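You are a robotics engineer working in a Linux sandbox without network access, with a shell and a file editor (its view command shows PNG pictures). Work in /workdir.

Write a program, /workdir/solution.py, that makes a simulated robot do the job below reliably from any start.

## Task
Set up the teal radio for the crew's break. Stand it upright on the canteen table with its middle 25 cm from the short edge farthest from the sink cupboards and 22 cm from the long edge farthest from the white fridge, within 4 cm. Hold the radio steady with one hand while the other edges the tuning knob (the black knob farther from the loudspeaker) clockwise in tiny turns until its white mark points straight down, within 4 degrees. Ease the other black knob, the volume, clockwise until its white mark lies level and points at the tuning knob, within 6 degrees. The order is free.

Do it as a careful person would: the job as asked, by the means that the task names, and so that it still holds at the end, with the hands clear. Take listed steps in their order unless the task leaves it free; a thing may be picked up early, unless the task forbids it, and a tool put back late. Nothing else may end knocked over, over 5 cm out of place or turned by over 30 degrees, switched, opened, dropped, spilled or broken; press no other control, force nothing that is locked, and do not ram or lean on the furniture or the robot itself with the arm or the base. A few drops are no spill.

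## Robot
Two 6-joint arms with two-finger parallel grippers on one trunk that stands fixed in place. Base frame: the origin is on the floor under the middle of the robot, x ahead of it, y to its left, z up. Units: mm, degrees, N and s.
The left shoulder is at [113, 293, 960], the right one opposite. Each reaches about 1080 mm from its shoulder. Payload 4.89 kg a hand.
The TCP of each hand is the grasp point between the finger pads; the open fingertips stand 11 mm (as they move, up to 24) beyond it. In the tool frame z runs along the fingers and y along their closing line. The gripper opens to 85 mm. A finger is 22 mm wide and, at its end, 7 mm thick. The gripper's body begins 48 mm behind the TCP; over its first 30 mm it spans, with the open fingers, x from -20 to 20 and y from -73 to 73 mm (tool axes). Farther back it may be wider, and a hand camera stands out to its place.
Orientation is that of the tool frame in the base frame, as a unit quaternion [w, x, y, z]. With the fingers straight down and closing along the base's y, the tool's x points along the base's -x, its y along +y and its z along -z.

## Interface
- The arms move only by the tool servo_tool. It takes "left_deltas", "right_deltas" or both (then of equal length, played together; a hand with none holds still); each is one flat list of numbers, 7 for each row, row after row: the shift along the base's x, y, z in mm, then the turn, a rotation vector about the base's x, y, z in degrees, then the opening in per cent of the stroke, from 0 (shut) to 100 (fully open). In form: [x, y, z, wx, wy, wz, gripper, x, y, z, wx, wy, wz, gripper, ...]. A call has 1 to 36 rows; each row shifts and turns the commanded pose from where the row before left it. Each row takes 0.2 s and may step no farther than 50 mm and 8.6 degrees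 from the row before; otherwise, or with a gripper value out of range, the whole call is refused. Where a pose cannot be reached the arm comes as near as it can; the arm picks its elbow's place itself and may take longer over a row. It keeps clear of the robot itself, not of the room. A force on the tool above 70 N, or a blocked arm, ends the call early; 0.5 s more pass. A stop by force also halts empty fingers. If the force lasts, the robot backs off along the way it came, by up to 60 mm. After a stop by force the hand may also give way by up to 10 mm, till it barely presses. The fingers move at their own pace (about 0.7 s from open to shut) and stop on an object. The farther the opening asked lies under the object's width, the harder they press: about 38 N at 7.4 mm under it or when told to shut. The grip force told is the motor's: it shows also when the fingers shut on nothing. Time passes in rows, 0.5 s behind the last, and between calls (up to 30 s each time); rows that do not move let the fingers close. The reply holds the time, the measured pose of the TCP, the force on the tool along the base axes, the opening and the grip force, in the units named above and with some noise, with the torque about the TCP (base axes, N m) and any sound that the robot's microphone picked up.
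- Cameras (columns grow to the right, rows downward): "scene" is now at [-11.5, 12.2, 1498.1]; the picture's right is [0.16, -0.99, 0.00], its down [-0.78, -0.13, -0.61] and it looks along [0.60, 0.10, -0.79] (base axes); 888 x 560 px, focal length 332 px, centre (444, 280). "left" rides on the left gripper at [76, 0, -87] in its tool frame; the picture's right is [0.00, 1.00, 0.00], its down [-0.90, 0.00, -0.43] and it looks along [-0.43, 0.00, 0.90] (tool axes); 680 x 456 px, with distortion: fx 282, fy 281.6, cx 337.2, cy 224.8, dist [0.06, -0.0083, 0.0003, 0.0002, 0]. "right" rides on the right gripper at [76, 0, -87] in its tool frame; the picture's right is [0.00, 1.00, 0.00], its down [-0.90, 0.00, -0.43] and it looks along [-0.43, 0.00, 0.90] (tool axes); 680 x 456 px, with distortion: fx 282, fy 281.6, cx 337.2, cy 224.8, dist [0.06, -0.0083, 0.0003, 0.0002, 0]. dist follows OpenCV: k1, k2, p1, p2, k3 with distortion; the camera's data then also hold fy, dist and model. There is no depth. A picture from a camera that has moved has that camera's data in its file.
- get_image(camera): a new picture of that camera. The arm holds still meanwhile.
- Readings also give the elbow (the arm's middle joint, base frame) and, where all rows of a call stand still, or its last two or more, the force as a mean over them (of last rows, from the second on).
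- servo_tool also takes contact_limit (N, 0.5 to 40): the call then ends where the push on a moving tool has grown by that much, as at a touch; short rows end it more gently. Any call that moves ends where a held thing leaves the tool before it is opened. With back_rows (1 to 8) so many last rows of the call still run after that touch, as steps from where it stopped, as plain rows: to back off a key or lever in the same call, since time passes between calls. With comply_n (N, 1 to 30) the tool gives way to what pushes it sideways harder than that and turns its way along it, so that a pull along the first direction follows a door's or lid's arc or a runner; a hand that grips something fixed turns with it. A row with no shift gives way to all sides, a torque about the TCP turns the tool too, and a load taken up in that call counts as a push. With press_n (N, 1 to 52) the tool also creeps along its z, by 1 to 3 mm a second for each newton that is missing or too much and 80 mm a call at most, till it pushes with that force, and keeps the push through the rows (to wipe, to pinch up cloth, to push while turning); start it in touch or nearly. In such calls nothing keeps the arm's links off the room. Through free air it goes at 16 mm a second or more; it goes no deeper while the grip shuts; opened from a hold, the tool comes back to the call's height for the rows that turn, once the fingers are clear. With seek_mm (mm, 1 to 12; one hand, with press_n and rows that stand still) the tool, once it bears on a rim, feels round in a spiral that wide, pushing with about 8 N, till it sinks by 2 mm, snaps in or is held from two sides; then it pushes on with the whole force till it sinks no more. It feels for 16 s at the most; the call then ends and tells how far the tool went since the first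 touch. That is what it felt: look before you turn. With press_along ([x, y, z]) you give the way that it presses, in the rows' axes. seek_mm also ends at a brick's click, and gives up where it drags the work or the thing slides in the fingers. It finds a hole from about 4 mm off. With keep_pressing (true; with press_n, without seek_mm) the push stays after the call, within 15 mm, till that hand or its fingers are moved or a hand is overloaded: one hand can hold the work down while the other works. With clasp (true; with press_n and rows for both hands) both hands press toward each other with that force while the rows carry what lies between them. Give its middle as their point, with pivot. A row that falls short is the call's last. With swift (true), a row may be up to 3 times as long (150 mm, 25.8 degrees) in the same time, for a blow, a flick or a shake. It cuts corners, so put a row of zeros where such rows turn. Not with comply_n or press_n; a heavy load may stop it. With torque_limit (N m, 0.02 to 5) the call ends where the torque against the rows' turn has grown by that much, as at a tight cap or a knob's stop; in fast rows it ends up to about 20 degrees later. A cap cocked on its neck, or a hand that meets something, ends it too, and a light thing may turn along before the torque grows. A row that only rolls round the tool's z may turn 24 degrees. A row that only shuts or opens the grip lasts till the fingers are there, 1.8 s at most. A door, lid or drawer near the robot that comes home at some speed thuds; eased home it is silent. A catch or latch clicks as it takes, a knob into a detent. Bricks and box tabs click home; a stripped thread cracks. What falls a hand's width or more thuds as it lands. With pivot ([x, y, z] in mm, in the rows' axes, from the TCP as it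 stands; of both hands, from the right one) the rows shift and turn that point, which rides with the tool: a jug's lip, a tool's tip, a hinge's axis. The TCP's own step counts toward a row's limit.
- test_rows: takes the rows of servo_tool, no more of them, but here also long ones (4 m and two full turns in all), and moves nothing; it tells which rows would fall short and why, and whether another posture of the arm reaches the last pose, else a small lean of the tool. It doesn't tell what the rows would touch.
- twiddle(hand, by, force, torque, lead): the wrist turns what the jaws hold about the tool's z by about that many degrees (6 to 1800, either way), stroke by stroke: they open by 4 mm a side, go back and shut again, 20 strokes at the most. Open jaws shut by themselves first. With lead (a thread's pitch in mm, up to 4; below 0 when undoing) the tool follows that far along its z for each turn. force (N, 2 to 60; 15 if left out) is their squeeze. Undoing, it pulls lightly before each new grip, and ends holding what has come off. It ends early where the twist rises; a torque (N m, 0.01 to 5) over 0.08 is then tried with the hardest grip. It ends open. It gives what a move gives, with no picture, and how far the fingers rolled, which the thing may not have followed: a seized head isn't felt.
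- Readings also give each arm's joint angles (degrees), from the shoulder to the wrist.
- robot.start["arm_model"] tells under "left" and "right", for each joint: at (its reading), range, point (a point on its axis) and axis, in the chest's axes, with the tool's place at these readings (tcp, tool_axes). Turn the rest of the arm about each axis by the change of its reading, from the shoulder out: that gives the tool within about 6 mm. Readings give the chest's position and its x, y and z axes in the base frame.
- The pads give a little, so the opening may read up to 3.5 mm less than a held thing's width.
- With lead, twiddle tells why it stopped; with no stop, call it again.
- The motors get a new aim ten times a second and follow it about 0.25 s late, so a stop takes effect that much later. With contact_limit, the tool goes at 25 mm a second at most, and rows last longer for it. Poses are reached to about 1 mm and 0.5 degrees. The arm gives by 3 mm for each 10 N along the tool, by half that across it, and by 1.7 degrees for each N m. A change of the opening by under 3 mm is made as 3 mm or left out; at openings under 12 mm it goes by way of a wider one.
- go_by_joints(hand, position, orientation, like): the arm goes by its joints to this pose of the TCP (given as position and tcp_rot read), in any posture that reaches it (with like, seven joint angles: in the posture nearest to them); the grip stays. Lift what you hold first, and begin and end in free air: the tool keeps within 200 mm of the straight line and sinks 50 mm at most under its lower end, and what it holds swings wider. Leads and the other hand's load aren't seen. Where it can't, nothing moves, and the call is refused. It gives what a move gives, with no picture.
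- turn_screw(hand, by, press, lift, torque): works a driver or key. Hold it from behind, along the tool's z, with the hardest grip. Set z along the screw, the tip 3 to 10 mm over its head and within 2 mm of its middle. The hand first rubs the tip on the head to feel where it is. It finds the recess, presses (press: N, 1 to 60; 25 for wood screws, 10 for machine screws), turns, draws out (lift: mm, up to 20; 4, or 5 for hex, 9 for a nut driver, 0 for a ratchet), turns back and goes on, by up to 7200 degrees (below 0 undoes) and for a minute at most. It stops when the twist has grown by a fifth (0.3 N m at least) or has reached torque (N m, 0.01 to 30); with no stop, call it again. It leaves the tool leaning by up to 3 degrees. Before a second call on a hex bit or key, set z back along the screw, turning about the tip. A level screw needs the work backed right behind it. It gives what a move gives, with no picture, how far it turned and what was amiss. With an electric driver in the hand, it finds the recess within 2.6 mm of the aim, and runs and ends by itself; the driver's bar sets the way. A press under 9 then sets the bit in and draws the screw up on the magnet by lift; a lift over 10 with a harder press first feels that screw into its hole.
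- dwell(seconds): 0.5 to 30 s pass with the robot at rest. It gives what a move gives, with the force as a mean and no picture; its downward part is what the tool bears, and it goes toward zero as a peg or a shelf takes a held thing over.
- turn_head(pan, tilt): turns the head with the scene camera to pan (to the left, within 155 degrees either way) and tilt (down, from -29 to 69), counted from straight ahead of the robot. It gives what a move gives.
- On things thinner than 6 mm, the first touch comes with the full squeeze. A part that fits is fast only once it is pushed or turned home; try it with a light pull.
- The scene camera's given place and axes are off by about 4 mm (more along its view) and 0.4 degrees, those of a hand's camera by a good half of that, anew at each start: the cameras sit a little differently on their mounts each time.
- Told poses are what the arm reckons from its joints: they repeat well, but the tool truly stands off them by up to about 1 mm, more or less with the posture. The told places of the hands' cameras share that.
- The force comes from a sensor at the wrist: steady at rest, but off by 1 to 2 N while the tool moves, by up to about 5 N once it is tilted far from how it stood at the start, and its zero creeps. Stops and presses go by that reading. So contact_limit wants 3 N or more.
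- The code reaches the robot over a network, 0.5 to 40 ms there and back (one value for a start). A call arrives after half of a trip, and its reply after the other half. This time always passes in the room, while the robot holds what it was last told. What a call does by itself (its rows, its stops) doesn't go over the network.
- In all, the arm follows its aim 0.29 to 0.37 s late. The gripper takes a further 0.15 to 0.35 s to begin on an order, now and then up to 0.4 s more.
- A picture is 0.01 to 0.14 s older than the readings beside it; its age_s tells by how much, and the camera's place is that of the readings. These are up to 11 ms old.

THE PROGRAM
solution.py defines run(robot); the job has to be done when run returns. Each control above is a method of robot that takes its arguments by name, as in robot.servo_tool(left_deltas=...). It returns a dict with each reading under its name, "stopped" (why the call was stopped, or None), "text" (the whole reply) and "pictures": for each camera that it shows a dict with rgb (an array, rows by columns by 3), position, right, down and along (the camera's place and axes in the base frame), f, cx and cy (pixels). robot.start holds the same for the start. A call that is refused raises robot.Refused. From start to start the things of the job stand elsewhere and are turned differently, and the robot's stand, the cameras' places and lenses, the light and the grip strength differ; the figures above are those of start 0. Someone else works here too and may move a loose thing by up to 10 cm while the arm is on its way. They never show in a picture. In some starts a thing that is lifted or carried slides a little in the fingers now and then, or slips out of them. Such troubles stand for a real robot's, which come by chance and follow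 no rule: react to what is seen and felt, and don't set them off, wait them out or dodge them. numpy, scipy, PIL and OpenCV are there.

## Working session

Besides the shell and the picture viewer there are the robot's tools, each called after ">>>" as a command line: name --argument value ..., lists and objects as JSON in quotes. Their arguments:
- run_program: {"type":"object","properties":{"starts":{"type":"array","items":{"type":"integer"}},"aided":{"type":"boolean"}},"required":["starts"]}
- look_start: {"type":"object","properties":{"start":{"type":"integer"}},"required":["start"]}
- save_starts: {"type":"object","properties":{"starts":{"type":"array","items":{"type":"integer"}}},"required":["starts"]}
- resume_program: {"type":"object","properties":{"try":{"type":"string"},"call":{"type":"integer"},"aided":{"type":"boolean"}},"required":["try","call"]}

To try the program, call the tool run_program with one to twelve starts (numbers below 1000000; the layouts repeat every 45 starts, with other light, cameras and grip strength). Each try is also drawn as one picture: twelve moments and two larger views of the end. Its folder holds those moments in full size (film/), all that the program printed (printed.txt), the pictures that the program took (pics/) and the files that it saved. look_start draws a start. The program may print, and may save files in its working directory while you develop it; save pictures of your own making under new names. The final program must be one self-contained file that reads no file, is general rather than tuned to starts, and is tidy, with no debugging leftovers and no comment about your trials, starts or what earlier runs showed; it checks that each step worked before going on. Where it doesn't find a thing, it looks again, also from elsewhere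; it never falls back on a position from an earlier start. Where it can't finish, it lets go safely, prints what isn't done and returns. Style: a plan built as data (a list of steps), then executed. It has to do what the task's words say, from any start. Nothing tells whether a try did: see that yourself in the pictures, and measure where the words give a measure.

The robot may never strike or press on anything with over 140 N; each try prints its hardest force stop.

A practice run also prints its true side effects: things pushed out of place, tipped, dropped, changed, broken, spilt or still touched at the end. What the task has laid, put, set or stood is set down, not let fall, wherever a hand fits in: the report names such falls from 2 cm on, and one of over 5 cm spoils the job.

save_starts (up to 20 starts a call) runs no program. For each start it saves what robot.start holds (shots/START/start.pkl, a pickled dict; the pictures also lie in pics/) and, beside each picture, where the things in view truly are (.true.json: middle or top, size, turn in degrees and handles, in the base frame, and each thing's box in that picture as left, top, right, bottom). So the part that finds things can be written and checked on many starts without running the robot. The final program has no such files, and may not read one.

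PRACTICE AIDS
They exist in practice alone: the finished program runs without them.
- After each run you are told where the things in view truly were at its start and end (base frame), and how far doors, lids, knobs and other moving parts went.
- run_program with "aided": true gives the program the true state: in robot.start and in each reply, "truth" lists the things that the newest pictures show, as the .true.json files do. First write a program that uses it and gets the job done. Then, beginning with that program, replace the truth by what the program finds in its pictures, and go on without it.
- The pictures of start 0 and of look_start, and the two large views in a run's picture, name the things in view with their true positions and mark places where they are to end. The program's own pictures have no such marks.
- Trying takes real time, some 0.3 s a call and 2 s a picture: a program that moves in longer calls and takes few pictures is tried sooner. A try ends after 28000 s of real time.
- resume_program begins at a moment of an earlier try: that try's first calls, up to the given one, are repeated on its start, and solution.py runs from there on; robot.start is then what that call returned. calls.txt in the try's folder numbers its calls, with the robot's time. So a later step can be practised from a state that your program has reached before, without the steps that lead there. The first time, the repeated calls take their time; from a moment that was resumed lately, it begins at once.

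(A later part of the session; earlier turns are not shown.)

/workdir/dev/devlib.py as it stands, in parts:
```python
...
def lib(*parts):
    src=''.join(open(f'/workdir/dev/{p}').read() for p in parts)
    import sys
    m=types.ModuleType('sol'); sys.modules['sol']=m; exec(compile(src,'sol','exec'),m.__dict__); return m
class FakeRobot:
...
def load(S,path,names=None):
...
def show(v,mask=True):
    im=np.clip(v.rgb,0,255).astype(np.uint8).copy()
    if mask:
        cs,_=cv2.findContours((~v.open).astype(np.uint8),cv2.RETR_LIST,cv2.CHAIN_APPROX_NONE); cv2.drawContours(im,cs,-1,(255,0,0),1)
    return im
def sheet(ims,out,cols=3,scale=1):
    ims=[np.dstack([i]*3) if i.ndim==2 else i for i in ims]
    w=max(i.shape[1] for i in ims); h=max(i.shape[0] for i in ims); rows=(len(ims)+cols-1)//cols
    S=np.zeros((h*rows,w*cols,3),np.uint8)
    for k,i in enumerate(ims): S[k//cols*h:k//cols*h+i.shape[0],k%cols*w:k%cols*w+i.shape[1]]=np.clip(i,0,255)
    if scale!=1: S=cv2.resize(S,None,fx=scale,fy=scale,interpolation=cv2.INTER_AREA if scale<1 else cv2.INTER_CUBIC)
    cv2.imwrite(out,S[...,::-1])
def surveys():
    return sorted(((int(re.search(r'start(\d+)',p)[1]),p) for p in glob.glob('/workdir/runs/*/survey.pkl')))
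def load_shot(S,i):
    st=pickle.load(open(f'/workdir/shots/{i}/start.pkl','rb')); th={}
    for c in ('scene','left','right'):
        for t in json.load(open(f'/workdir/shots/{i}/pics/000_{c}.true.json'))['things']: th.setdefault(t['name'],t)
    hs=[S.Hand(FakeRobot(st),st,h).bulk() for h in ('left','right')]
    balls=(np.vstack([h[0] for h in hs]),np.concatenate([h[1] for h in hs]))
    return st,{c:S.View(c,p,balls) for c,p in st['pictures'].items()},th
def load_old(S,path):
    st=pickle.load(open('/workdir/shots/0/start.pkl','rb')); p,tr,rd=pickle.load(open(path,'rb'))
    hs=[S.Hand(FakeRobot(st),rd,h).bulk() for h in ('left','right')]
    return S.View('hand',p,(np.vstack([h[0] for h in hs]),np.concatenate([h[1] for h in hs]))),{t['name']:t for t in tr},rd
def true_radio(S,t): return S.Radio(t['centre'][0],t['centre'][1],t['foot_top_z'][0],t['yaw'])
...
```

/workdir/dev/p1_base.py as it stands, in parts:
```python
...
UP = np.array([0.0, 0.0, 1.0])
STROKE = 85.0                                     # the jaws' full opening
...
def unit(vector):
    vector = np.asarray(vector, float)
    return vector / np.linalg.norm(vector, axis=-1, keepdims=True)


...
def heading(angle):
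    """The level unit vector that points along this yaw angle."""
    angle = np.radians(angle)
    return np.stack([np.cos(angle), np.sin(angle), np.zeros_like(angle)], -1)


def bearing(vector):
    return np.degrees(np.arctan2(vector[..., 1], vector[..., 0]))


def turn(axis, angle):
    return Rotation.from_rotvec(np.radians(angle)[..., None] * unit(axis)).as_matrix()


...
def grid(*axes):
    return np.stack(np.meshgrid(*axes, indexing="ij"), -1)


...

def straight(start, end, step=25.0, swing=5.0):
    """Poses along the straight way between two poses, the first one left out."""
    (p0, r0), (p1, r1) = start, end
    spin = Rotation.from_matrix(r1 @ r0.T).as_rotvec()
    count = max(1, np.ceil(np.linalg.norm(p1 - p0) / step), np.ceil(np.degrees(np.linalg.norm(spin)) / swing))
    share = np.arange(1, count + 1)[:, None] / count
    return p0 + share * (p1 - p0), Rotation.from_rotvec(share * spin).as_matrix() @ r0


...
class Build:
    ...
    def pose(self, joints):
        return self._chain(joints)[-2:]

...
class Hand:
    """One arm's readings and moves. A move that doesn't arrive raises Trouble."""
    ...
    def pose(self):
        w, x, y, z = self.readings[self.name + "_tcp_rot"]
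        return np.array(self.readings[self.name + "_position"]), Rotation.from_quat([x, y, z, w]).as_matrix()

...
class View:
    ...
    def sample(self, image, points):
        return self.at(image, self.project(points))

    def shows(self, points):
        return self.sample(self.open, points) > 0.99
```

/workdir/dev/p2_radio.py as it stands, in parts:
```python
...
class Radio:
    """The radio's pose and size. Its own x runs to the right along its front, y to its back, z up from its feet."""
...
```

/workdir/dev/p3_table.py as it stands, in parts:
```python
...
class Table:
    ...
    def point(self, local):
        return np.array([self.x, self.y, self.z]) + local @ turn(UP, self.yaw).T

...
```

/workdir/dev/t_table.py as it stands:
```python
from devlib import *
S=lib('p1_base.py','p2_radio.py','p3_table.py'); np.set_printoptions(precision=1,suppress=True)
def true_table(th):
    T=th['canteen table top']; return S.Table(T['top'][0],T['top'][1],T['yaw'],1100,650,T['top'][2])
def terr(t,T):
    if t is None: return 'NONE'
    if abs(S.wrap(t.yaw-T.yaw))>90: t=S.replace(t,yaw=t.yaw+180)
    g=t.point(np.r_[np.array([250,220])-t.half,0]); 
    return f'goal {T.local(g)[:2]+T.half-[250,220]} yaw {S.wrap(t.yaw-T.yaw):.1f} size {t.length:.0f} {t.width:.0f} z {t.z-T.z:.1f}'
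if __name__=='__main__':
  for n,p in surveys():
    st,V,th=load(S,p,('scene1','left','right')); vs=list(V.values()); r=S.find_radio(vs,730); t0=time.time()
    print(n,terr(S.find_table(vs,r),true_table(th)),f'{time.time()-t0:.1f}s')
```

View /tmp/a.png

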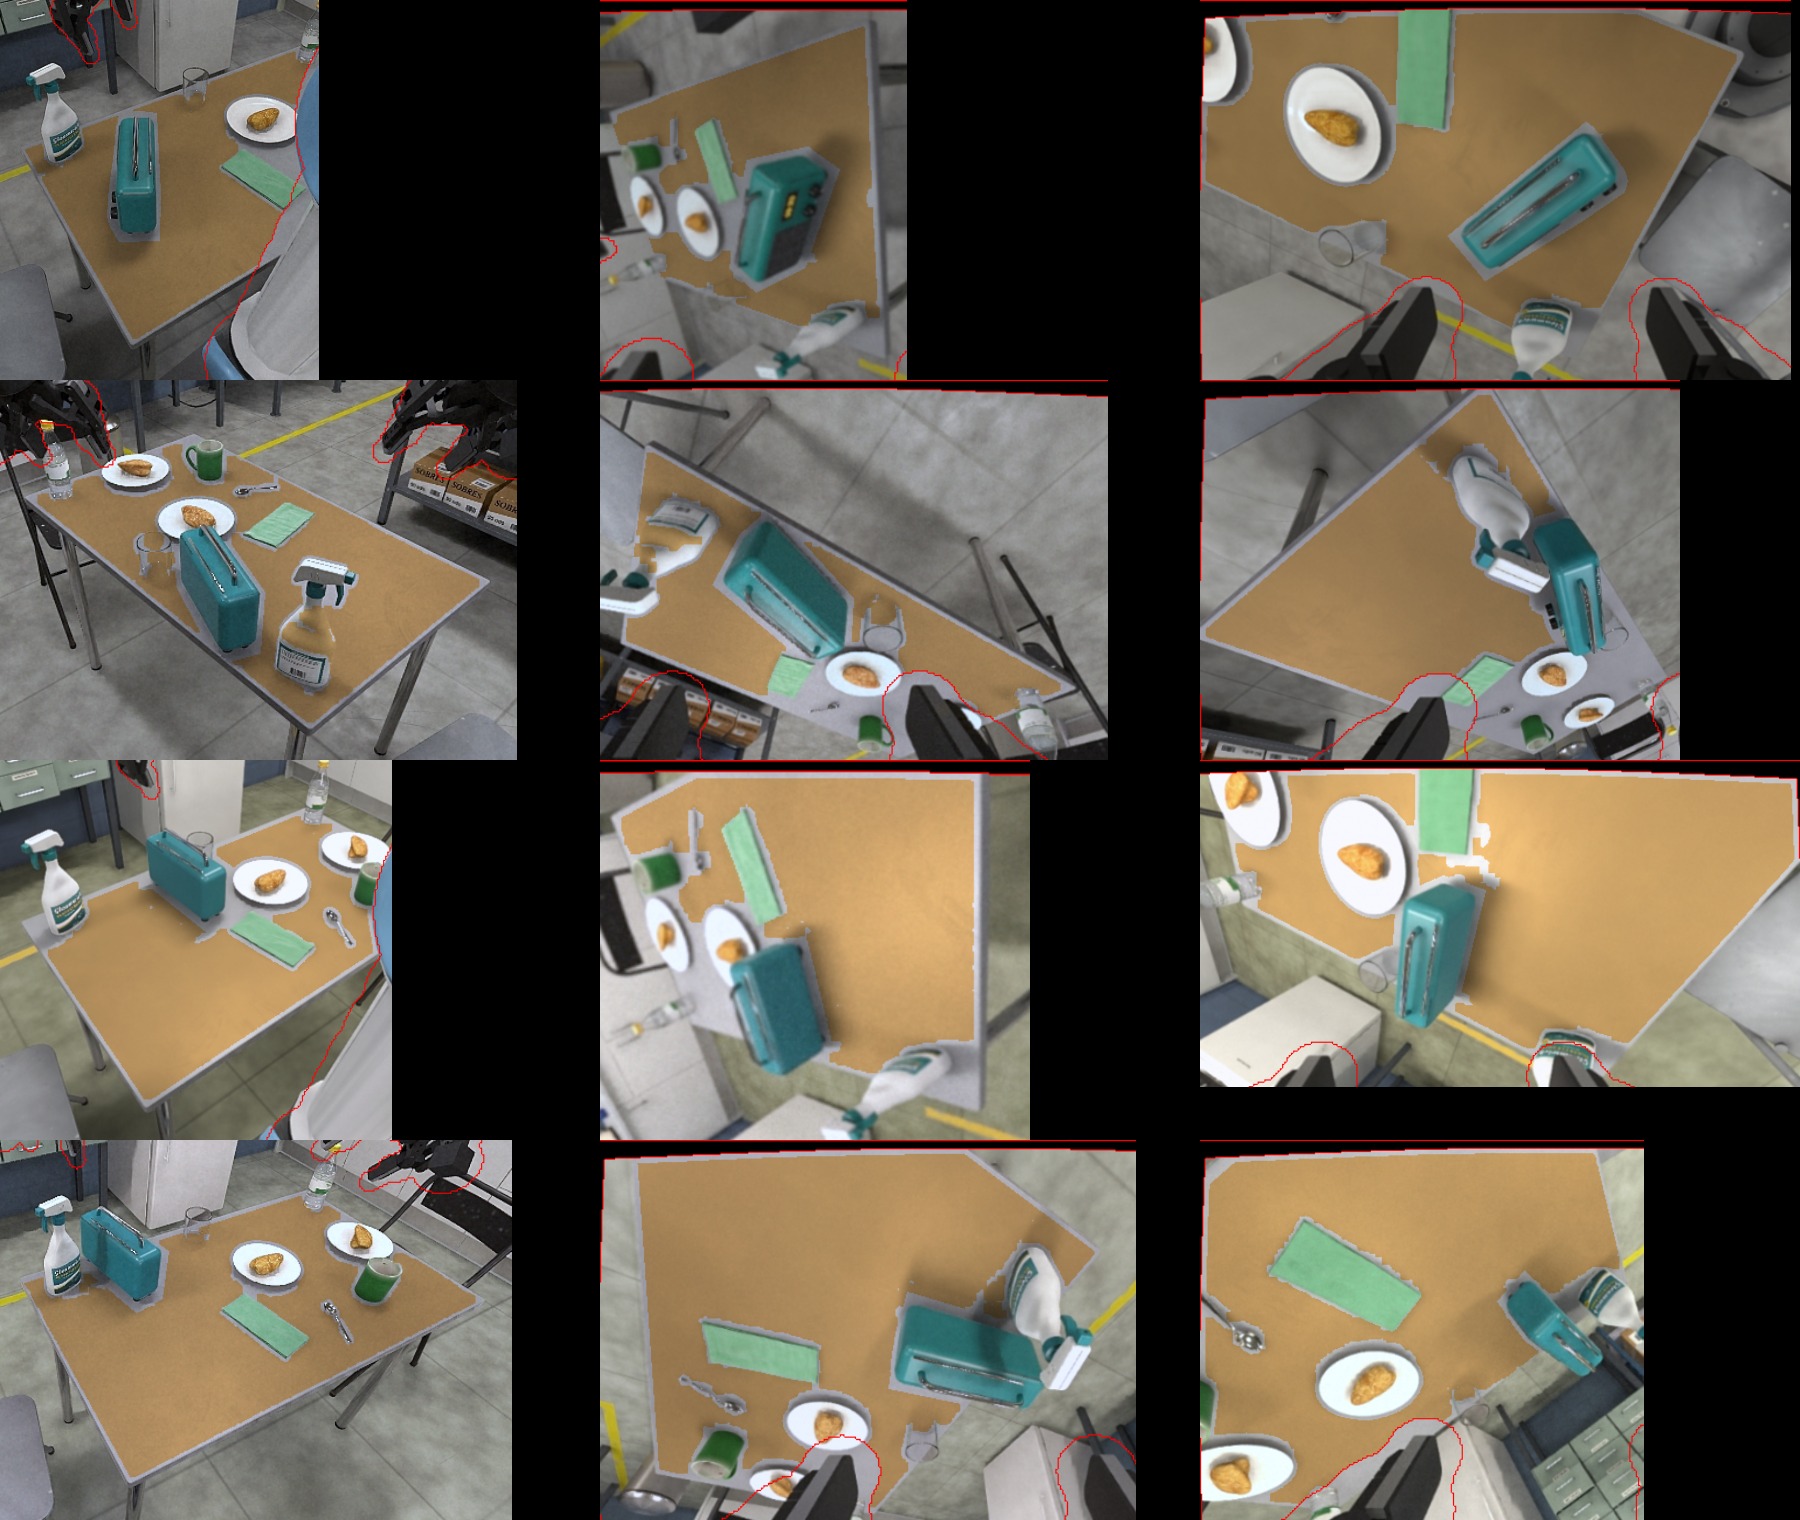

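```bash
cd /workdir/dev && cat > /tmp/v6.py <<'E'
import sys; sys.path.insert(0,'/workdir/dev')
from t_table import *
ims=[];E=[]
for i in range(0,40):
    st,V,th=load_shot(S,i)
    for c in ('left','right'):
        v=V[c]; p,R=S.Hand(FakeRobot(st),st,c).pose
        P=S.grid([11.],np.arange(-75,75.1,.25),np.arange(-25,25,.25))[0]; g=v.sample(v.grey,p+P@R.T)
        e=np.abs(np.gradient(cv2.GaussianBlur(np.log(g+20),(0,0),1.5),axis=0))[:,40:130].mean(1); y=P[:,0,1]; e*= (np.abs(y)>35)&(np.abs(y)<65)
        cc=np.correlate(e,e[::-1],'full'); k=np.arange(len(cc))-(len(e)-1); m=np.abs(k)<60; E.append(k[m][cc[m].argmax()]*.125)
        if i<6: ims.append(np.clip(g.T*1.5,0,255))
print(np.round(E,1),np.std(E))
for n in ('tun_60','tun_in','tun_g0','tun_o6','vol_60','vol_in','vol_o0','shut','a'):
    v,th,rd=load_old(S,f'/workdir/runs/006_start0/{n}.pkl'); ims.append(show(v,False)[20:420,40:640]); print(n,rd['right_position'],rd['right_grip_width'],rd['left_position'],rd['left_grip_width'])
print(th)
sheet(ims[:12],'/tmp/b.png',3,0.8); sheet(ims[12:],'/tmp/a.png',3)
E
python3 /tmp/v6.py
```

```text
[-0.4  0.8  0.8 -0.6  0.8  1.5 -1.5  2.2  1.9 -2.9  0.4  3.2  2.6  4.
 -0.5  1.   1.1  0.1  0.  -1.  -4.2 -0.1  2.5 -1.1 -0.9  1.2 -0.9  2.9
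  0.  -1.9  0.1 -1.5 -0.4  2.1  0.   1.2  0.1  1.5 -0.4 -1.4 -1.4 -0.6
 -0.8 -1.1 -0.5 -1.  -0.6  2.9 -3.   3.2 -1.2 -1.5 -1.1  1.   1.6 -0.6
 -1.2  1.4  2.   1.  -2.1 -1.6  0.   2.8  0.2  1.  -0.1  0.1 -0.1  3.9
  1.1  1.1 -0.1 -0.2 -0.9 -2.9  0.5  0.4 -2.   2.9] 1.648860283460973
tun_60 [674.7, 22.5, 787.4] 38.4 [682.6, 165.0, 915.4] 11.6
tun_in [698.7, 43.6, 786.4] 38.0 [682.6, 164.9, 915.5] 11.6
tun_g0 [698.8, 43.6, 786.3] 27.2 [682.6, 164.9, 915.5] 11.6
tun_o6 [698.8, 43.6, 787.8] 35.6 [682.7, 165.1, 915.6] 11.6
vol_60 [644.3, 57.4, 786.8] 38.8 [682.7, 165.1, 915.6] 11.6
vol_in [667.5, 79.4, 787.0] 38.4 [682.7, 165.1, 915.6] 11.6
vol_o0 [667.5, 79.1, 788.0] 35.6 [682.6, 165.2, 915.7] 11.6
shut [659.4, 40.3, 786.8] 0.0 [682.6, 165.2, 915.7] 11.6
a [692.9, 37.9, 786.9] 51.2 [682.6, 164.8, 915.5] 11.6
{'radio': {'name': 'radio', 'centre': [683.0, 165.0, 827.0], 'size': [260.0, 86.0, 192.0], 'yaw': -47.0, 'tilt': 0, 'foot_top_z': [731.0, 923.0], 'handles': [[683.0, 165.0, 915.0]]}, 'canteen table top': {'name': 'canteen table top', 'top': [984.0, 58.0, 731.0], 'size': [1084.0, 634.0], 'yaw': -40.0}, 'radio tuning knob': {'name': 'radio tuning knob', 'centre': [713.0, 58.0, 787.0], 'handles': [[712.0, 56.0, 787.0]], 'moves': 'turns', 'axis': [0.73, 0.68, 0.0], 'pivot': [719.0, 63.0, 787.0], 'now': 140.0, 'shut_open': [0.0, 270.0]}, 'radio volume knob': {'name': 'radio volume knob', 'centre': [681.0, 92.0, 787.0], 'handles': [[680.0, 91.0, 787.0]], 'moves': 'turns', 'axis': [0.73, 0.68, 0.0], 'pivot': [687.0, 97.0, 787.0], 'now': 40.0, 'shut_open': [0.0, 270.0]}, 'dish cloth': {'name': 'dish cloth', 'centre': [865.0, -6.0, 732.0], 'corners': [[958.0, 59.0, 731.0], [869.0, 104.0, 731.0], [774.0, -72.0, 731.0], [862.0, -118.0, 732.0]], 'top_z': 737.0, 'own_corners': [[774.0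, -72.0, 731.0], [775.0, -72.0, 733.0], [871.0, 102.0, 732.0], [869.0, 104.0, 731.0]], 'lies_open': 0.52}, 'spray bottle trigger': {'name': 'spray bottle trigger', 'centre': [753.0, 538.0, 956.0], 'handles': [[747.0, 540.0, 951.0]], 'moves': 'turns', 'axis': [-0.34, -0.94, 0.0], 'pivot': [757.0, 537.0, 979.0], 'now': -0.0, 'shut_open': [0.0, 20.0]}, 'spray bottle': {'name': 'spray bottle', 'centre': [788.0, 526.0, 866.0], 'size': [111.0, 58.0, 270.0], 'yaw': -20.0, 'tilt': 0, 'foot_top_z': [731.0, 1001.0]}, 'bread roll': {'name': 'bread roll', 'centre': [1084.0, 29.0, 756.0], 'corners': [[1135.0, 4.0, 759.0], [1061.0, 71.0, 755.0], [1036.0, 37.0, 750.0], [1124.0, -13.0, 759.0]], 'top_z': 780.0}, 'side plate': {'name': 'side plate', 'centre': [1090.0, 29.0, 741.0], 'size': [202.0, 199.0, 20.0], 'yaw': -40.0, 'tilt': 0, 'foot_top_z': [731.0, 751.0]}}
```

View /tmp/a.png

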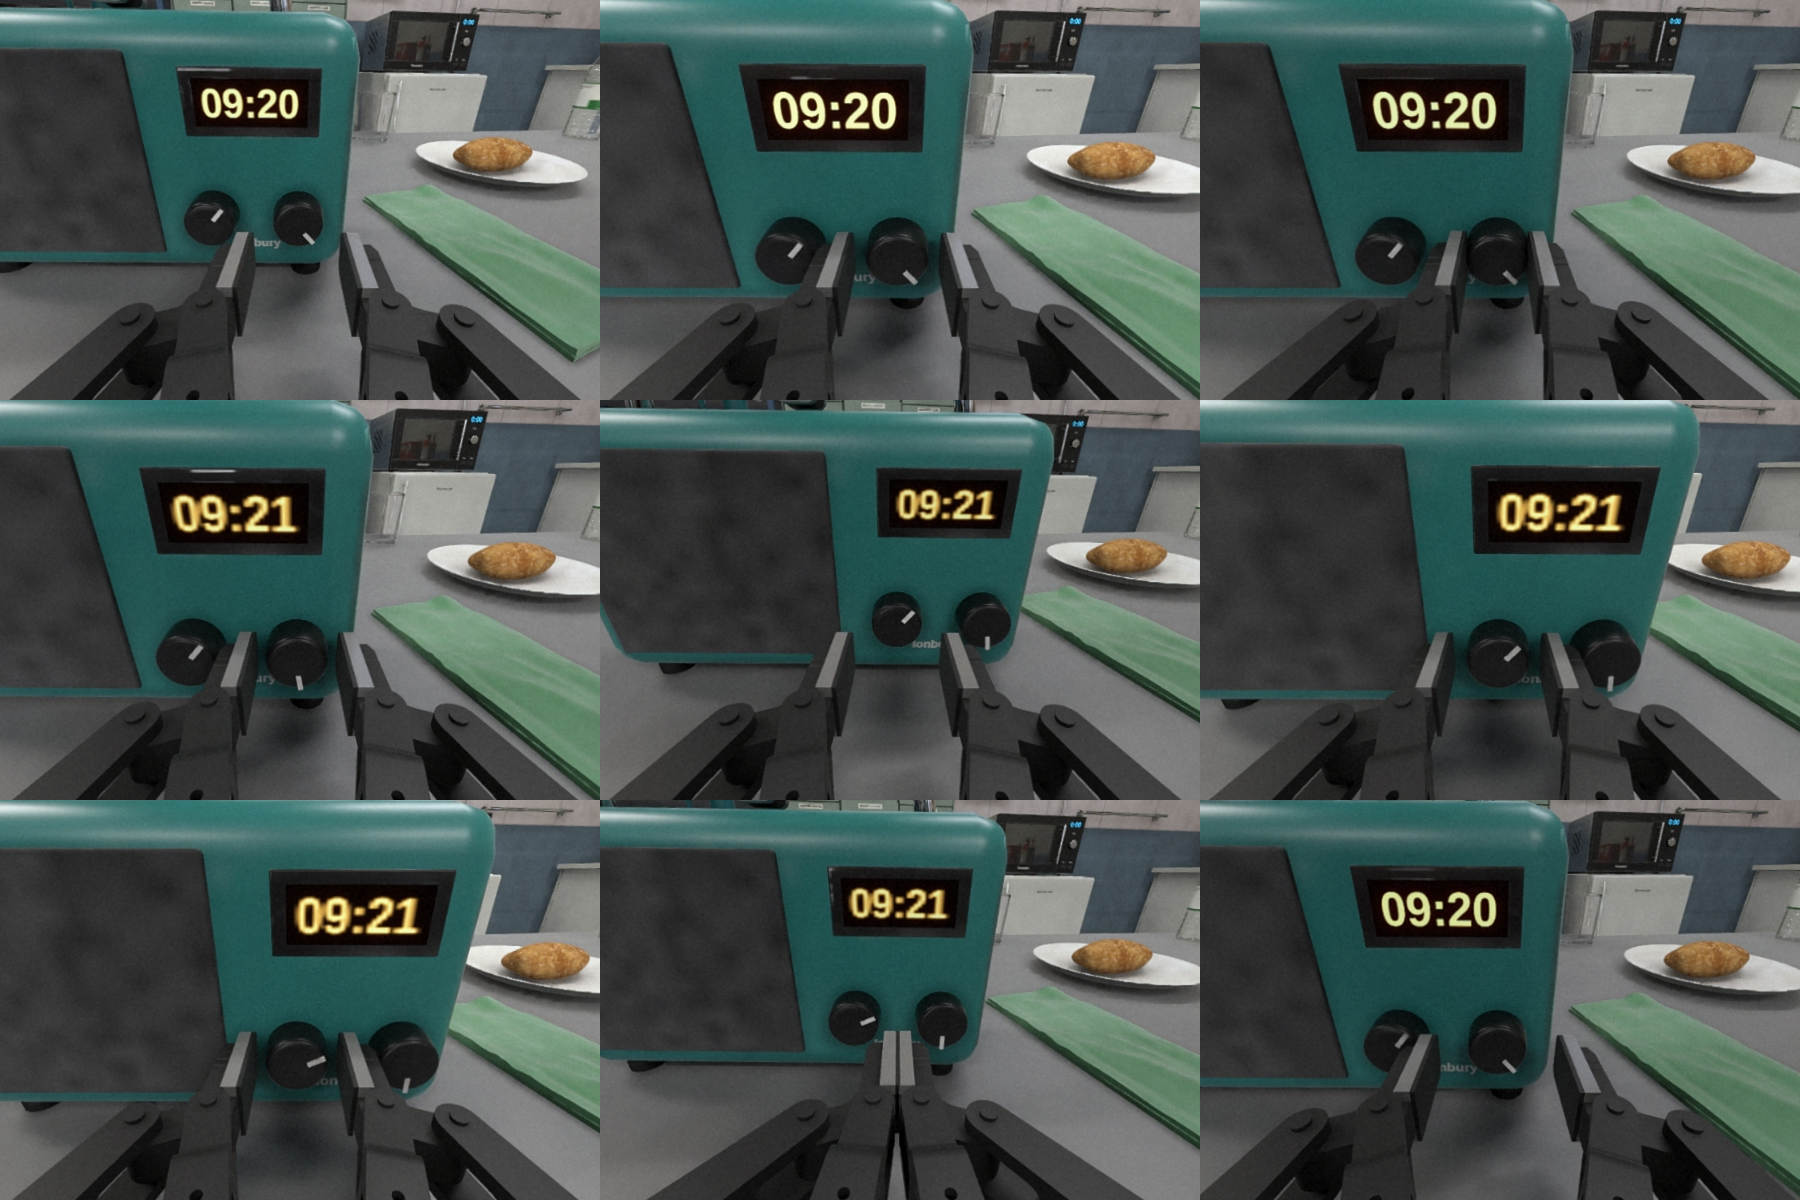

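View /tmp/b.png

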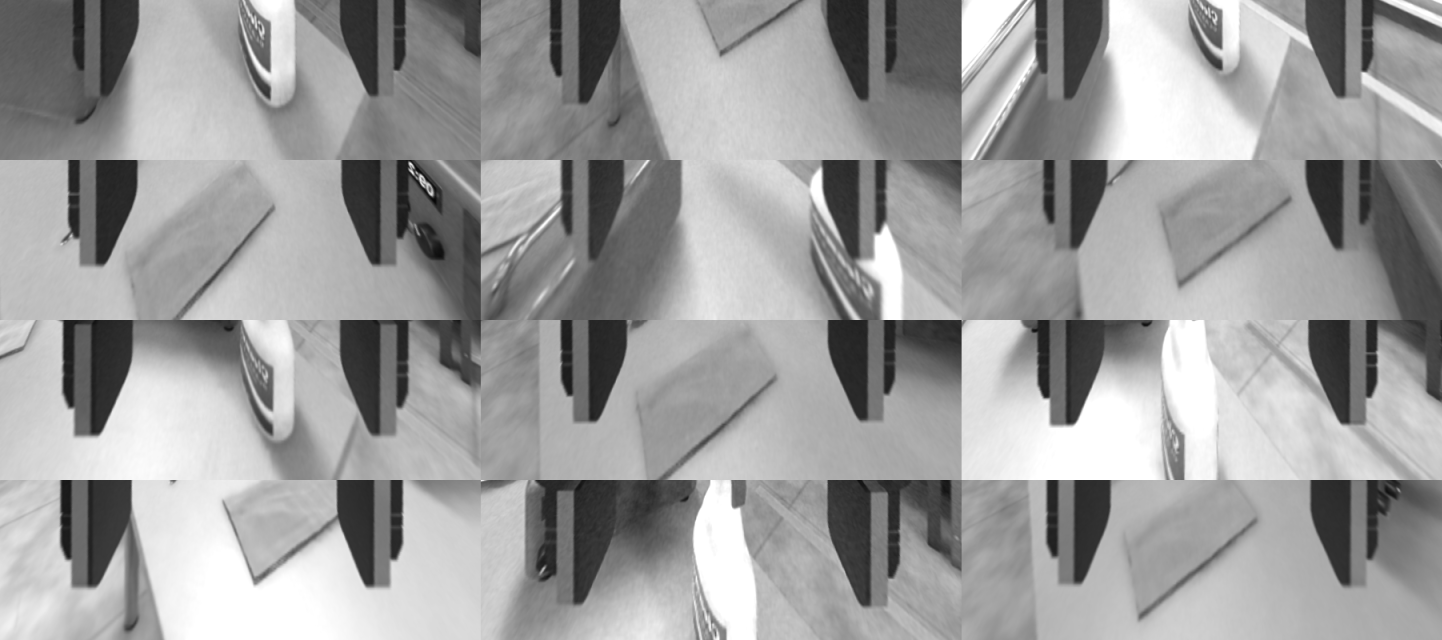

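```bash
cd /workdir/dev && cat >> p1_base.py <<'E'


def camera_error(sights, opening):
    """How far a hand's camera sits from its told place, in the tool frame, judged by the open fingertips.

    sights: views of that camera, each with the tool's pose.
    """
    front, back = np.array([11.0, opening / 2, TIP]), np.array([-11.0, opening / 2, TIP])
    x, y, z = np.eye(3)
    edges = [(front, front - 25 * z, y), (back, back - 12 * z, y), (front, back, y), (front, front + 6 * y, z)]
    points = np.concatenate([np.linspace(a, b, 10)[1:-1, None] + np.outer([-0.7, 0.7], across) for a, b, across in edges])
    points = np.concatenate([points, points * [1, -1, 1]])
    error = np.zeros(3)
    for steps in (np.arange(-10.0, 10.1, 1.0), np.arange(-1.5, 1.6, 0.25)):
        trials = error + grid(steps, steps, steps).reshape(-1, 3)
        score = -0.0002 * np.sum(trials ** 2, 1) * len(sights)
        for view, (position, rotation) in sights:
            shades = view.sample(view.shade.mean(-1), position + (points - trials[:, None, None]) @ rotation.T)
            score += np.tanh(np.abs(np.diff(shades)) / 0.4).mean((1, 2))
        error = trials[score.argmax()]
    return error
E
cat > /tmp/v6.py <<'E'
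import sys; sys.path.insert(0,'/workdir/dev')
from t_table import *
E=[]; S.TIP=10
for i in range(0,52):
    st,V,th=load_shot(S,i)
    for c in ('left','right'):
        h=S.Hand(FakeRobot(st),st,c); E.append(S.camera_error([(V[c],h.pose)],85.2))
E=np.array(E); print(E[:16].T,E.mean(0),np.median(E,0),E.std(0),np.abs(E).max(0))
for n,p in surveys():
    st,V,th=load(S,p); shots=pickle.load(open(p,'rb'))[1]
    print(n,*[f'{v.camera[0]}{S.camera_error([(v,S.Hand(FakeRobot(st),shots[k][1],v.camera).pose)],85.2)}' for k,v in sorted(V.items(),key=lambda kv:kv[1].camera) if v.camera!='scene'])
E
time python3 /tmp/v6.py
```

```text
[[-0.5 -3.  -1.2 -2.   0.8  0.8 -0.8  1.8  0.5  0.  -4.8 -0.2  0.5 -1.8
  -2.5  1.8]
 [ 0.5 -0.8 -0.8  0.8 -1.  -1.5  1.8 -2.2 -1.8  3.  -0.2 -3.2 -2.8 -4.
   0.5 -0.8]
 [ 0.2  2.2  1.   0.8 -2.   2.  -0.2  0.5  1.2  1.2 -2.2 -2.  -4.8  3.8
   4.8 -2.2]] [-0.3 -0.2 -0.4] [-0.5  0.  -0.4] [2.2 1.6 2.8] [5.8 4.2 6.8]
15 l[-1.2 -0.2  0. ] r[-1.8  1.5 -3. ]
42 l[-0.2 -0.2 -3.8] r[ 2.2 -0.2  4. ]
46 l[ 1.  -2.8 -2.5] r[ 0.5  1.2 -2.5] r[ 0.8  1.  -2.2]
51 l[-0.2  0.  -1.8] l[-1.  -0.5 -0.8] r[-1.   0.5 -4.2] r[ 1.5  0.5 -1.5]
53 l[-1.2  0.5 -2.5] r[ 2.  -0.5  3. ] r[0.2 0.2 5.8]
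58 l[-1.   2.8 -1.2] l[-0.5  2.5 -1. ] r[-1.2 -1.   4.5] r[-0.8 -0.8  4. ]
62 l[ 1.8  1.5 -4.5] r[ 0.2 -3.2  2.2] r[ 0.8 -3.   1.5]
66 l[-3.2 -1.5 -2.2] l[-2.5 -2.  -1. ] r[ 1.8  0.2 -3.5] r[-1.2 -0.2 -4.5]
68 l[ 0.8  0.8 -7.8] l[-1.2  0.8 -8. ] r[-1.  -0.8 -1.8] r[ 0.8 -0.8 -2.2]
75 l[ 0.8  3.2 -1.2] l[-0.2  2.8 -0.5] r[-1.   1.  -1.2] r[ 0.2  1.2 -2. ]
78 l[-3.5 -0.5 -0.2] r[ 0.5 -0.5 -0.5] r[ 0.2 -0.5 -1.2]
82 l[-0.5 -1.5  0.5] r[ 1.  -2.   2.2] r[ 1.  -0.5 -0.8]
83 l[ 0.2 -1.5 -0.2] l[-1.5 -1.5 -1.8] r[-1.2 -1.2 -0.5] r[ 0.  -1.  -0.8]
86 l[-1.8 -1.2 -1. ] l[-1.2 -1.8 -2.2] r[-0.8 -0.2  4.2]
real	1m2.516s
user	1m24.499s
sys	0m3.452s
```

```bash
cd /workdir/dev && python3 - <<'E'
s=open('p1_base.py').read()
a=s.index('def camera_error')
s=s[:a]+'''def camera_error(sights):
    """How far a hand's camera sits from its told place, in the tool frame, judged by the fingertips.

    sights: that camera's views with the jaws fully open, each with the tool's pose.
    """
    x, y, z = np.eye(3)
    near, far = (side * 11.0 * x + STROKE / 2 * y + 10.0 * z for side in (1, -1))
    edges = [(near, near - 25 * z, y), (far, far - 12 * z, -y), (near, far, -y), (near, near + 6 * y, z)]
    points = np.concatenate([np.linspace(a, b, 10)[1:-1, None] + np.outer([-0.8, 0.8], lighter)
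                             for a, b, lighter in edges])
    points = np.stack([points, points * [1, -1, 1]])
    view, (position, rotation) = sights[0]
    shade = np.mean([other.shade.mean(-1) for other, _ in sights], 0)
    error = np.zeros(3)
    for steps in (np.arange(-10.0, 10.1, 1.0), np.arange(-1.5, 1.6, 0.25)):
        trials = error + grid(steps, steps, steps).reshape(-1, 3)
        rises = np.diff(view.sample(shade, position + (points - trials[:, None, None, None]) @ rotation.T))
        error = trials[np.argmax(np.tanh(rises / 0.6).mean((1, 2, 3)) - 0.0002 * np.sum(trials ** 2, 1))]
    return error
'''
open('p1_base.py','w').write(s)
E
sed -i 's/,85.2)/)/g' /tmp/v6.py; cat >> /tmp/v6.py <<'E'
ims=[]
for n,p in surveys():
  if n in (51,66,82,53):
    st,V,th=load(S,p); shots=pickle.load(open(p,'rb'))[1]
    for k,v in V.items():
      if v.camera=='right':
        p,R=S.Hand(FakeRobot(st),shots[k][1],v.camera).pose; e=S.camera_error([(v,(p,R))])
        P=S.grid([11.],np.arange(-75,75.1,.2),np.arange(-20,20,.2))[0]; g=np.clip(v.sample(v.rgb,p+(P-e)@R.T).transpose(1,0,2)*1.5,0,255).copy()
        g[150,::4]=(255,0,0); g[::4,[162,588]]=(255,0,0); ims.append(g)
sheet(ims,'/tmp/a.png',2)
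E
time python3 /tmp/v6.py
```

```text
[[-0.5 -3.  -1.5 -2.2  1.   0.5 -3.2 -0.8 -2.  -2.5 -4.8 -0.2  0.2 -4.5
  -2.8  1.5]
 [ 0.5 -0.8 -0.8  0.8 -0.8 -1.5  1.5 -2.2 -1.8  2.8 -0.2 -3.2 -2.8 -3.8
   0.5 -1. ]
 [ 1.   3.   1.5  0.8 -2.5  2.  -1.2  0.2  0.5  0.8 -1.5 -2.  -4.8  3.2
   0.5 -2.5]] [-1.3 -0.2 -0.5] [-1.4  0.  -0.2] [1.7 1.6 2.6] [5.2 4.5 6.5]
15 l[-3.5 -0.2 -0.8] r[-1.8  1.5 -3. ]
42 l[-0.8  0.   2.8] r[-0.5 -0.2  8.5]
46 l[-1.  -2.5  0.5] r[-1.8  1.2  1.8] r[-1.8  1.  -3.2]
51 l[-1.5 -0.8  1.2] l[-1.2 -0.5 -0.5] r[-1.2  0.5 -3.8] r[-1.   0.5 -2.5]
53 l[-0.8  0.5  3.5] r[ 2.5 -0.8  3. ] r[2.  0.  3.2]
58 l[-1.2  2.8 -0.5] l[-0.5  2.5 -0.5] r[-3.8 -1.   3. ] r[-3.2 -0.8  3.2]
62 l[ 1.8  1.5 -4. ] r[ 1.8 -2.8  0.2] r[-1.5 -2.8  0.2]
66 l[-3.8 -1.2  4.8] l[-3.8 -1.8 -1.5] r[-0.8  0.2  0.8] r[-1.2 -0.2 -4. ]
68 l[-1.2  0.8 -7.8] l[-1.2  0.8 -8. ] r[-1.  -0.8 -1.8] r[-1.  -0.8 -3. ]
75 l[0.2 1.8 3.5] l[-0.2  2.8 -0.5] r[-1.   1.  -1.2] r[0.  0.5 1.8]
78 l[-3.5 -0.5  0.2] r[ 0.  -0.5 -0.8] r[ 1.5 -1.2  2.8]
82 l[-0.5 -1.5  1. ] r[-0.2 -1.2 -0.8] r[-0.2 -1.  -0.5]
83 l[ 0.8 -1.  -1. ] l[-1.8 -1.5 -2.2] r[-1.2 -1.2 -0.5] r[-1.  -1.2 -0.2]
86 l[-2.  -1.2 -1.2] l[-2.2 -1.2 -0.8] r[-2.2  0.2  2. ]
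real	1m11.436s
user	1m29.769s
sys	0m3.935s
```

View /tmp/a.png

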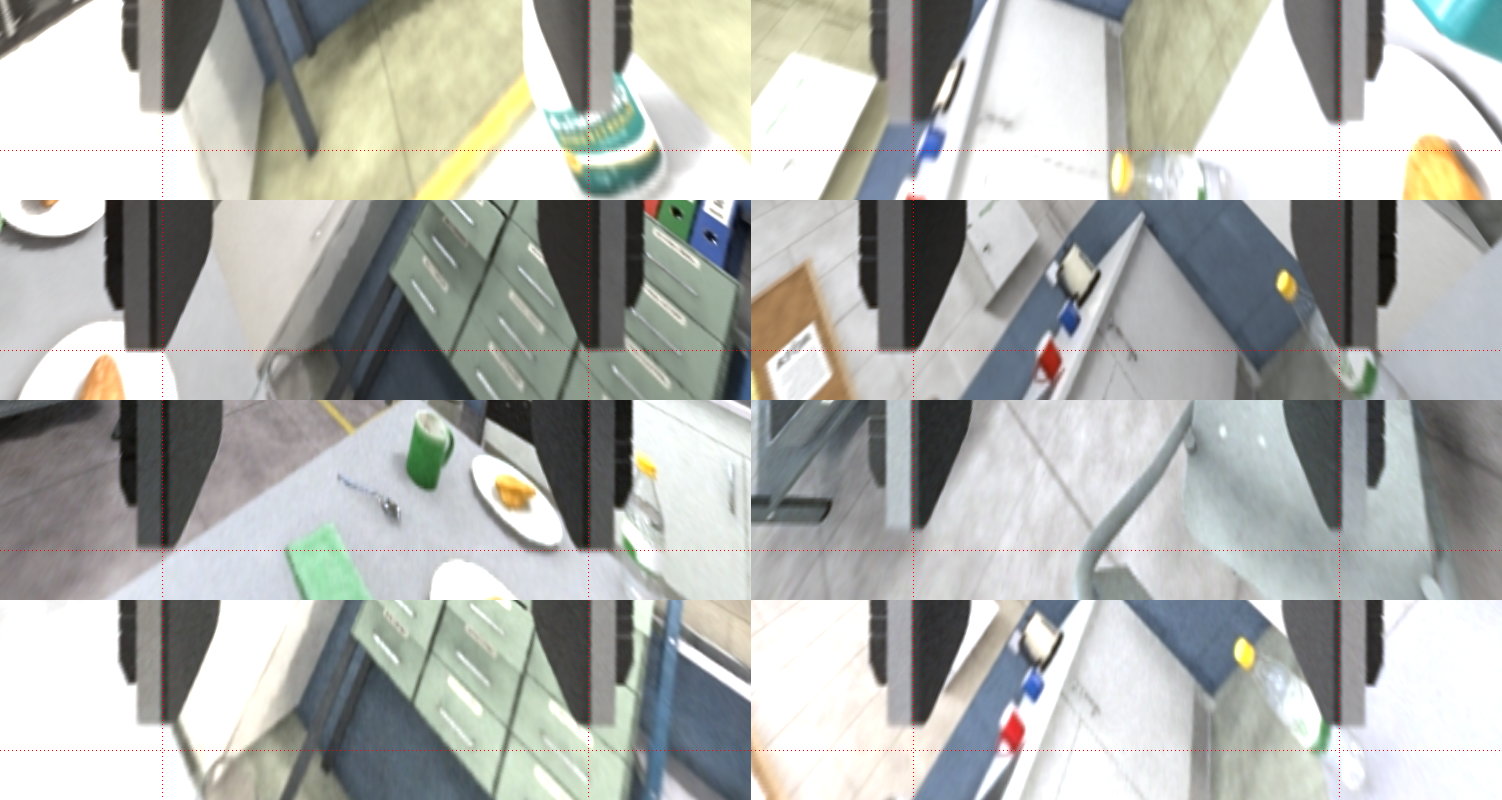

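```bash
cd /workdir/dev && python3 - <<'E'
s=open('p1_base.py').read()
s=s.replace("""    edges = [(near, near - 25 * z, y), (far, far - 12 * z, -y), (near, far, -y), (near, near + 6 * y, z)]
""","""    edges = [(near, near + 7 * y, z), (near, far, -y), (far, far - 12 * z, -y),       # from, to, the lighter side
             (near + 2.1 * y, near + 2.1 * y - 25 * z, y), (near + 7.1 * y - 9 * z, near + 7.1 * y - 27 * z, -y)]
""").replace("np.linspace(a, b, 10)[1:-1, None]","np.linspace(a, b, 8)[1:-1, None]").replace("np.arange(-10.0, 10.1, 1.0), np.arange(-1.5, 1.6, 0.25)","np.arange(-9.0, 9.1, 1.0), np.arange(-1.2, 1.3, 0.2)")
open('p1_base.py','w').write(s)
E
time python3 /tmp/v6.py
```

```text
[[ 1.4 -1.   0.4  0.4  3.2  2.8 -0.8  1.6  0.4 -0.  -2.4  2.   2.8 -2.
  -0.4  4. ]
 [ 0.4 -0.8 -0.8  0.8 -1.  -1.4  1.6 -2.2 -1.8  3.  -0.2 -3.2 -2.8 -3.8
   0.6 -0.8]
 [ 1.   3.6  1.4  1.4 -1.   2.8 -0.2  0.8  1.4  1.2 -1.  -1.2 -4.   4.2
   1.6 -1.4]] [ 1.  -0.2 -0. ] [ 1. -0. -0.] [1.8 1.6 2.5] [5.4 4.4 6. ]
15 l[-1.2 -0.2  0.2] r[ 0.4  1.4 -2.2]
42 l[ 2.4 -0.4 -2. ] r[ 2.2 -0.2  4.2]
46 l[ 1.2 -2.6 -2.8] r[ 0.6  1.2 -2.2] r[ 0.6  1.  -2. ]
51 l[ 1.  -0.2 -1. ] l[ 1.  -0.6  0.2] r[ 1.6  0.4 -1. ] r[ 1.4  0.4 -1.2]
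53 l[ 1.6  0.6 -0.2] r[ 2.  -0.6  3.2] r[ 1.6 -0.2  3.6]
58 l[1.2 2.8 0.2] l[1.8 2.4 0.6] r[-1.2 -1.   4.8] r[-0.8 -0.6  4.2]
62 l[ 4.   1.6 -4. ] r[ 1.4 -2.6  0.8] r[ 1.  -2.8  1. ]
66 l[-0.6 -1.8 -0.4] l[-1.  -1.8 -0. ] r[ 2.   0.4 -3.4] r[ 0.6 -0.2 -4.8]
68 l[ 1.   0.8 -7.2] l[ 0.8  0.6 -7. ] r[ 1.6 -0.8 -1. ] r[ 1.  -0.8 -2.4]
75 l[2.  2.8 1. ] l[2.  2.8 0.2] r[ 1.6  1.2 -0.4] r[ 1.2  1.4 -0.2]
78 l[-1.2 -0.4  0.8] r[ 2.6 -0.6  0.8] r[ 2.6 -0.6  1.2]
82 l[ 1.2 -1.6 -0.6] r[ 2.2 -1.4  0.4] r[ 2.2 -1.   0.6]
83 l[ 0.2 -1.4 -0.2] l[ 0.4 -1.6 -0.8] r[ 1.2 -1.2  0.6] r[ 1.2 -1.2  0.6]
86 l[ 0.4 -1.2 -0.4] l[ 0.4 -1.4 -0.2] r[0.6 0.8 1.4]
real	0m55.241s
user	1m20.731s
sys	0m3.207s
```

```bash
cd /workdir/dev && python3 - <<'E'
s=open('p1_base.py').read()
s=s.replace('''def straight(start''','''def search(score, start, *spans):
    """The values near start that score best. Each span (a reach for each value) is tried on a grid in turn."""
    best = np.asarray(start, float)
    for span in spans:
        trials = best + grid(*[np.linspace(-reach, reach, 17) for reach in span]).reshape(-1, len(best))
        best = trials[np.argmax(score(trials))]
    return best


def straight(start''')
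a=s.index("    near, far = (side"); 
s=s[:a]+'''    near = np.array([10.0, STROKE / 2, 10.0])      # a pad's foremost corner on the camera's side
    far = near - 22 * x
    edges = [(near, near + 7 * y, z), (near, far, -y), (far, far - 12 * z, -y),       # from, to, the lighter side
             (near + 2.1 * y, near + 2.1 * y - 25 * z, y), (near + 7.1 * y - 9 * z, near + 7.1 * y - 27 * z, -y)]
    points = np.concatenate([np.linspace(a, b, 8)[1:-1, None] + np.outer([-0.8, 0.8], lighter)
                             for a, b, lighter in edges])
    points = np.concatenate([points, points * [1, -1, 1]])
    view, (position, rotation) = sights[0]
    shade = np.mean([other.shade.mean(-1) for other, _ in sights], 0)

    def score(errors):
        rises = np.diff(view.sample(shade, position + (points - errors[:, None, None]) @ rotation.T))
        return np.tanh(rises / 0.6).mean((1, 2)) - 0.0002 * np.sum(errors ** 2, 1)

    return search(score, np.zeros(3), [8.0] * 3, [1.6] * 3)
'''
open('p1_base.py','w').write(s)
E
cat > p4_knobs.py <<'E'


# ---------------------------------------------------------------- the knobs

KNOB_RADIUS, KNOB_LENGTH = 13.5, 17.5       # at the radio's scale 1


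def spot_knobs(view, radio):
    """The middles of the faces of the two round black things on the radio's front, the one
    farther from the loudspeaker first; or None."""
    face = grid(np.arange(-124.0, 125.0), [-Radio.HALF[1] - KNOB_LENGTH / 2], np.arange(18.0, 150.0))[:, 0]
    shown = view.shows(radio.point(face))
    dark = (1 - view.sample(view.teal, radio.point(face))) * shown
    radius = np.linalg.norm(grid(*[np.arange(-23.0, 24.0)] * 2), axis=-1)
    disc, ring = radius < KNOB_RADIUS - 3, (radius > KNOB_RADIUS + 5) & (radius < KNOB_RADIUS + 9)
    roundness = cv2.filter2D(dark, -1, disc / disc.sum() - ring / ring.sum())
    solid = cv2.blur(dark, (61, 61)) > 0.85
    spots = []
    for _ in range(2):
        if roundness.max() < 0.5 or not solid.any():
            return None
        spots.append(face[np.unravel_index(roundness.argmax(), roundness.shape)])
        roundness[np.linalg.norm(face - spots[-1], axis=-1) < 2 * KNOB_RADIUS] = 0
    speaker = face[solid].mean(0)
    spots.sort(key=lambda spot: -np.linalg.norm(spot - speaker))
    return [radio.point(spot - [0, KNOB_LENGTH / 2, 0]) for spot in spots]


def fit_knob(guess, views, radio):
    """Lays a knob's outline on its edge against the teal, seen from several places. Returns its face's middle."""
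    spokes = heading(np.arange(0.0, 360.0, 10.0))[:, :2] @ [UP, radio.axes[:, 0]]

    def score(middles):
        total = 0.0
        for view in views:
            facing = spokes @ (view.position - guess) > KNOB_RADIUS      # there the knob's root makes the outline
            rim = KNOB_RADIUS * spokes - np.where(facing, KNOB_LENGTH, 1.5)[:, None] * radio.front
            points = radio.scale * rim[:, None] + spokes[:, None] * [[-1.0], [1.0]]
            colour = cv2.GaussianBlur(view.rgb[..., 1] - view.rgb[..., 0], (0, 0), 1.0)
            rises = np.diff(view.sample(colour, middles[:, None, None] + points))
            total += np.tanh(rises / 25).mean((1, 2))
        return total

    return search(score, guess, [9.0] * 3, [1.6] * 3)


def read_mark(view, knob, radio):
    """Where a knob's white mark points, clockwise from straight up; or None."""
    plane = grid(*[np.arange(-15.0, 15.01, 0.125)] * 2)
    white = view.sample(view.rgb.min(-1), knob + radio.front + radio.scale * plane @ [UP, radio.axes[:, 0]])
    radius = np.linalg.norm(plane, axis=-1)
    face = radius < KNOB_RADIUS - 3
    black, bright = np.percentile(white[face], [50, 98.5])
    if bright - black < 15:
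        return None
    weights = np.clip((white - black) / (bright - black) * 2.5 - 0.75, 0, 1) * (radius < 15)
    labels = ndimage.label(weights > 0)[0]
    mark = labels == np.bincount(labels[face], weights[face]).argmax()
    middle = np.average(plane[mark], 0, weights[mark])
    spreads, axes = np.linalg.eigh(np.cov(plane[mark].T, aweights=weights[mark]))
    along = axes[:, 1] * np.sign(axes[:, 1] @ middle)
    if spreads[1] < 3 * spreads[0] or along @ unit(middle) < np.cos(np.radians(20)):
        return None
    return bearing(along) % 360.0
E
cat > /tmp/v7.py <<'E'
import sys; sys.path.insert(0,'/workdir/dev')
from devlib import *
S=lib('p1_base.py','p2_radio.py','p3_table.py','p4_knobs.py'); np.set_printoptions(precision=1,suppress=True)
st,V,_=load_shot(S,0); e=S.camera_error([(V['right'],S.Hand(FakeRobot(st),st,'right').pose)]); print(e)
def L(p):
    v,th,rd=load_old(S,f'/workdir/runs/{p}.pkl'); h=S.Hand(FakeRobot(st),rd,'right'); v.position+=h.pose[1]@e; return v,th,h
for names in (['005_start0/'+k for k in ('k0','k1','k2','k3','s0','s1','s2')],['006_start0/'+k for k in ('tun_60','vol_60','shut','a')]):
  vs=[]
  for n in names:
    v,th,h=L(n); r=true_radio(S,th['radio']); loc=lambda p:(p-r.foot)@r.axes
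    k=S.spot_knobs(v,r); print(n,loc(h.pose[0]),h.width,k and [loc(x) for x in k]); 
    if k: vs.append(v); K=k
  t0=time.time(); K=[S.fit_knob(k,vs,r) for k in K]; print([loc(k) for k in K],time.time()-t0,[loc(np.array(th[f'radio {n} knob']['pivot'])) for n in ('tuning','volume')])
for p in sorted(glob.glob('/workdir/runs/006_start0/*.pkl')):
    v,th,h=L(p[14:-4]); m=[S.read_mark(v,k,r) for k in K]; print(p[25:-4],*[f"{th[f'radio {n} knob']['now']} {a and round(a-th[f'radio {n} knob']['now'],1)}" for a,n in zip(m,('tuning','volume'))],end=' | ')
E
python3 /tmp/v7.py
```

```text
[-2.  -0.8  3.6]
005_start0/k0 [  98.9 -205.3  306. ] 85.2 [array([ 55. , -60.5, 124. ]), array([ 98. , -60.5,  58. ])]
005_start0/k1 [  99.2 -204.6   65.9] 85.2 [array([101. , -60.5,  56. ]), array([ 51. , -60.5,  56. ])]
005_start0/k2 [  98.5 -115.6   65.6] 85.2 [array([101. , -60.5,  56. ]), array([ 50. , -60.5,  56. ])]
005_start0/k3 [ 99.6 -79.3  55.8] 51.2 [array([ 98. , -60.5,  53. ]), array([ 48. , -60.5,  56. ])]
005_start0/s0 [-573.1  395.   419.4] 85.2 None
005_start0/s1 [  98.9 -205.3  306. ] 85.2 [array([ 73. , -60.5, 125. ]), array([ 39. , -60.5, 127. ])]
005_start0/s2 [ 99.6 -79.3  55.8] 51.2 [array([ 73. , -60.5, 124. ]), array([ 39. , -60.5, 127. ])]
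[array([ 61.4, -59.1, 116.6]), array([ 54. , -60. , 117.4])] 0.7448186874389648 [array([ 99.2, -43.2,  56. ]), array([ 52.5, -43.5,  56. ])]
006_start0/tun_60 [  98.6 -103.3   56.4] 38.4 [array([ 97. , -60.5,  53. ]), array([ 53. , -60.5,  54. ])]
006_start0/vol_60 [  52.3 -101.7   55.8] 38.8 [array([ 49. , -60.5,  18. ]), array([ 54. , -60.5,  53. ])]
006_start0/shut [  75.1 -102.3   55.8] 0.0 [array([ 97. , -60.5,  53. ]), array([ 50. , -60.5,  55. ])]
006_start0/a [ 99.7 -79.4  55.9] 51.2 [array([ 97. , -60.5,  53. ]), array([ 48. , -60.5,  56. ])]
[array([ 99.4, -56.6,  54.3]), array([ 51.6, -56.4,  54.7])] 0.48889923095703125 [array([ 99.2, -43.2,  56. ]), array([ 52.5, -43.5,  56. ])]
a 140.0 1.2 40.0 None | open 180.1 0.0 65.0 1.0 | shut 180.2 0.0 65.0 0.3 | tun_60 140.0 0.8 40.0 -0.1 | tun_g0 140.0 1.4 40.0 -0.0 | tun_g1 145.1 1.5 40.0 0.5 | tun_g2 149.9 1.5 40.0 -0.1 | tun_g3 155.0 0.6 40.0 -0.1 | tun_g4 158.0 1.3 40.0 0.6 | tun_g5 159.9 0.8 40.0 -0.0 | tun_g6 161.0 1.0 40.0 -0.9 | tun_in 140.0 1.2 40.0 0.2 | tun_o0 145.0 0.4 40.0 -0.1 | tun_o1 149.9 2.1 40.0 -0.3 | tun_o2 154.9 1.1 40.0 0.2 | tun_o3 158.1 1.0 40.0 0.7 | tun_o4 159.9 0.7 40.0 0.2 | tun_o5 161.0 0.7 40.0 -0.7 | tun_o6 171.3 0.3 40.0 0.5 | tun_out 171.4 -0.4 40.0 0.0 | tun_t0 144.8 2.0 40.0 -0.4 | tun_t1 149.9 1.5 40.0 0.0 | tun_t2 154.9 1.7 40.0 0.0 | tun_t3 157.7 0.4 40.0 -0.1 | tun_t4 159.9 1.3 40.0 0.1 | tun_t5 160.9 0.9 40.0 0.3 | tun_t6 171.2 0.9 40.0 1.0 | vol_60 171.5 0.1 40.0 0.5 | vol_g0 180.3 0.0 39.9 -0.9 | vol_in 177.7 -4.1 40.0 0.6 | vol_o0 180.2 -0.1 65.0 -1.8 | vol_out 180.2 0.5 65.0 -0.1 | vol_t0 180.2 -0.2 64.9 -0.2 | 
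```

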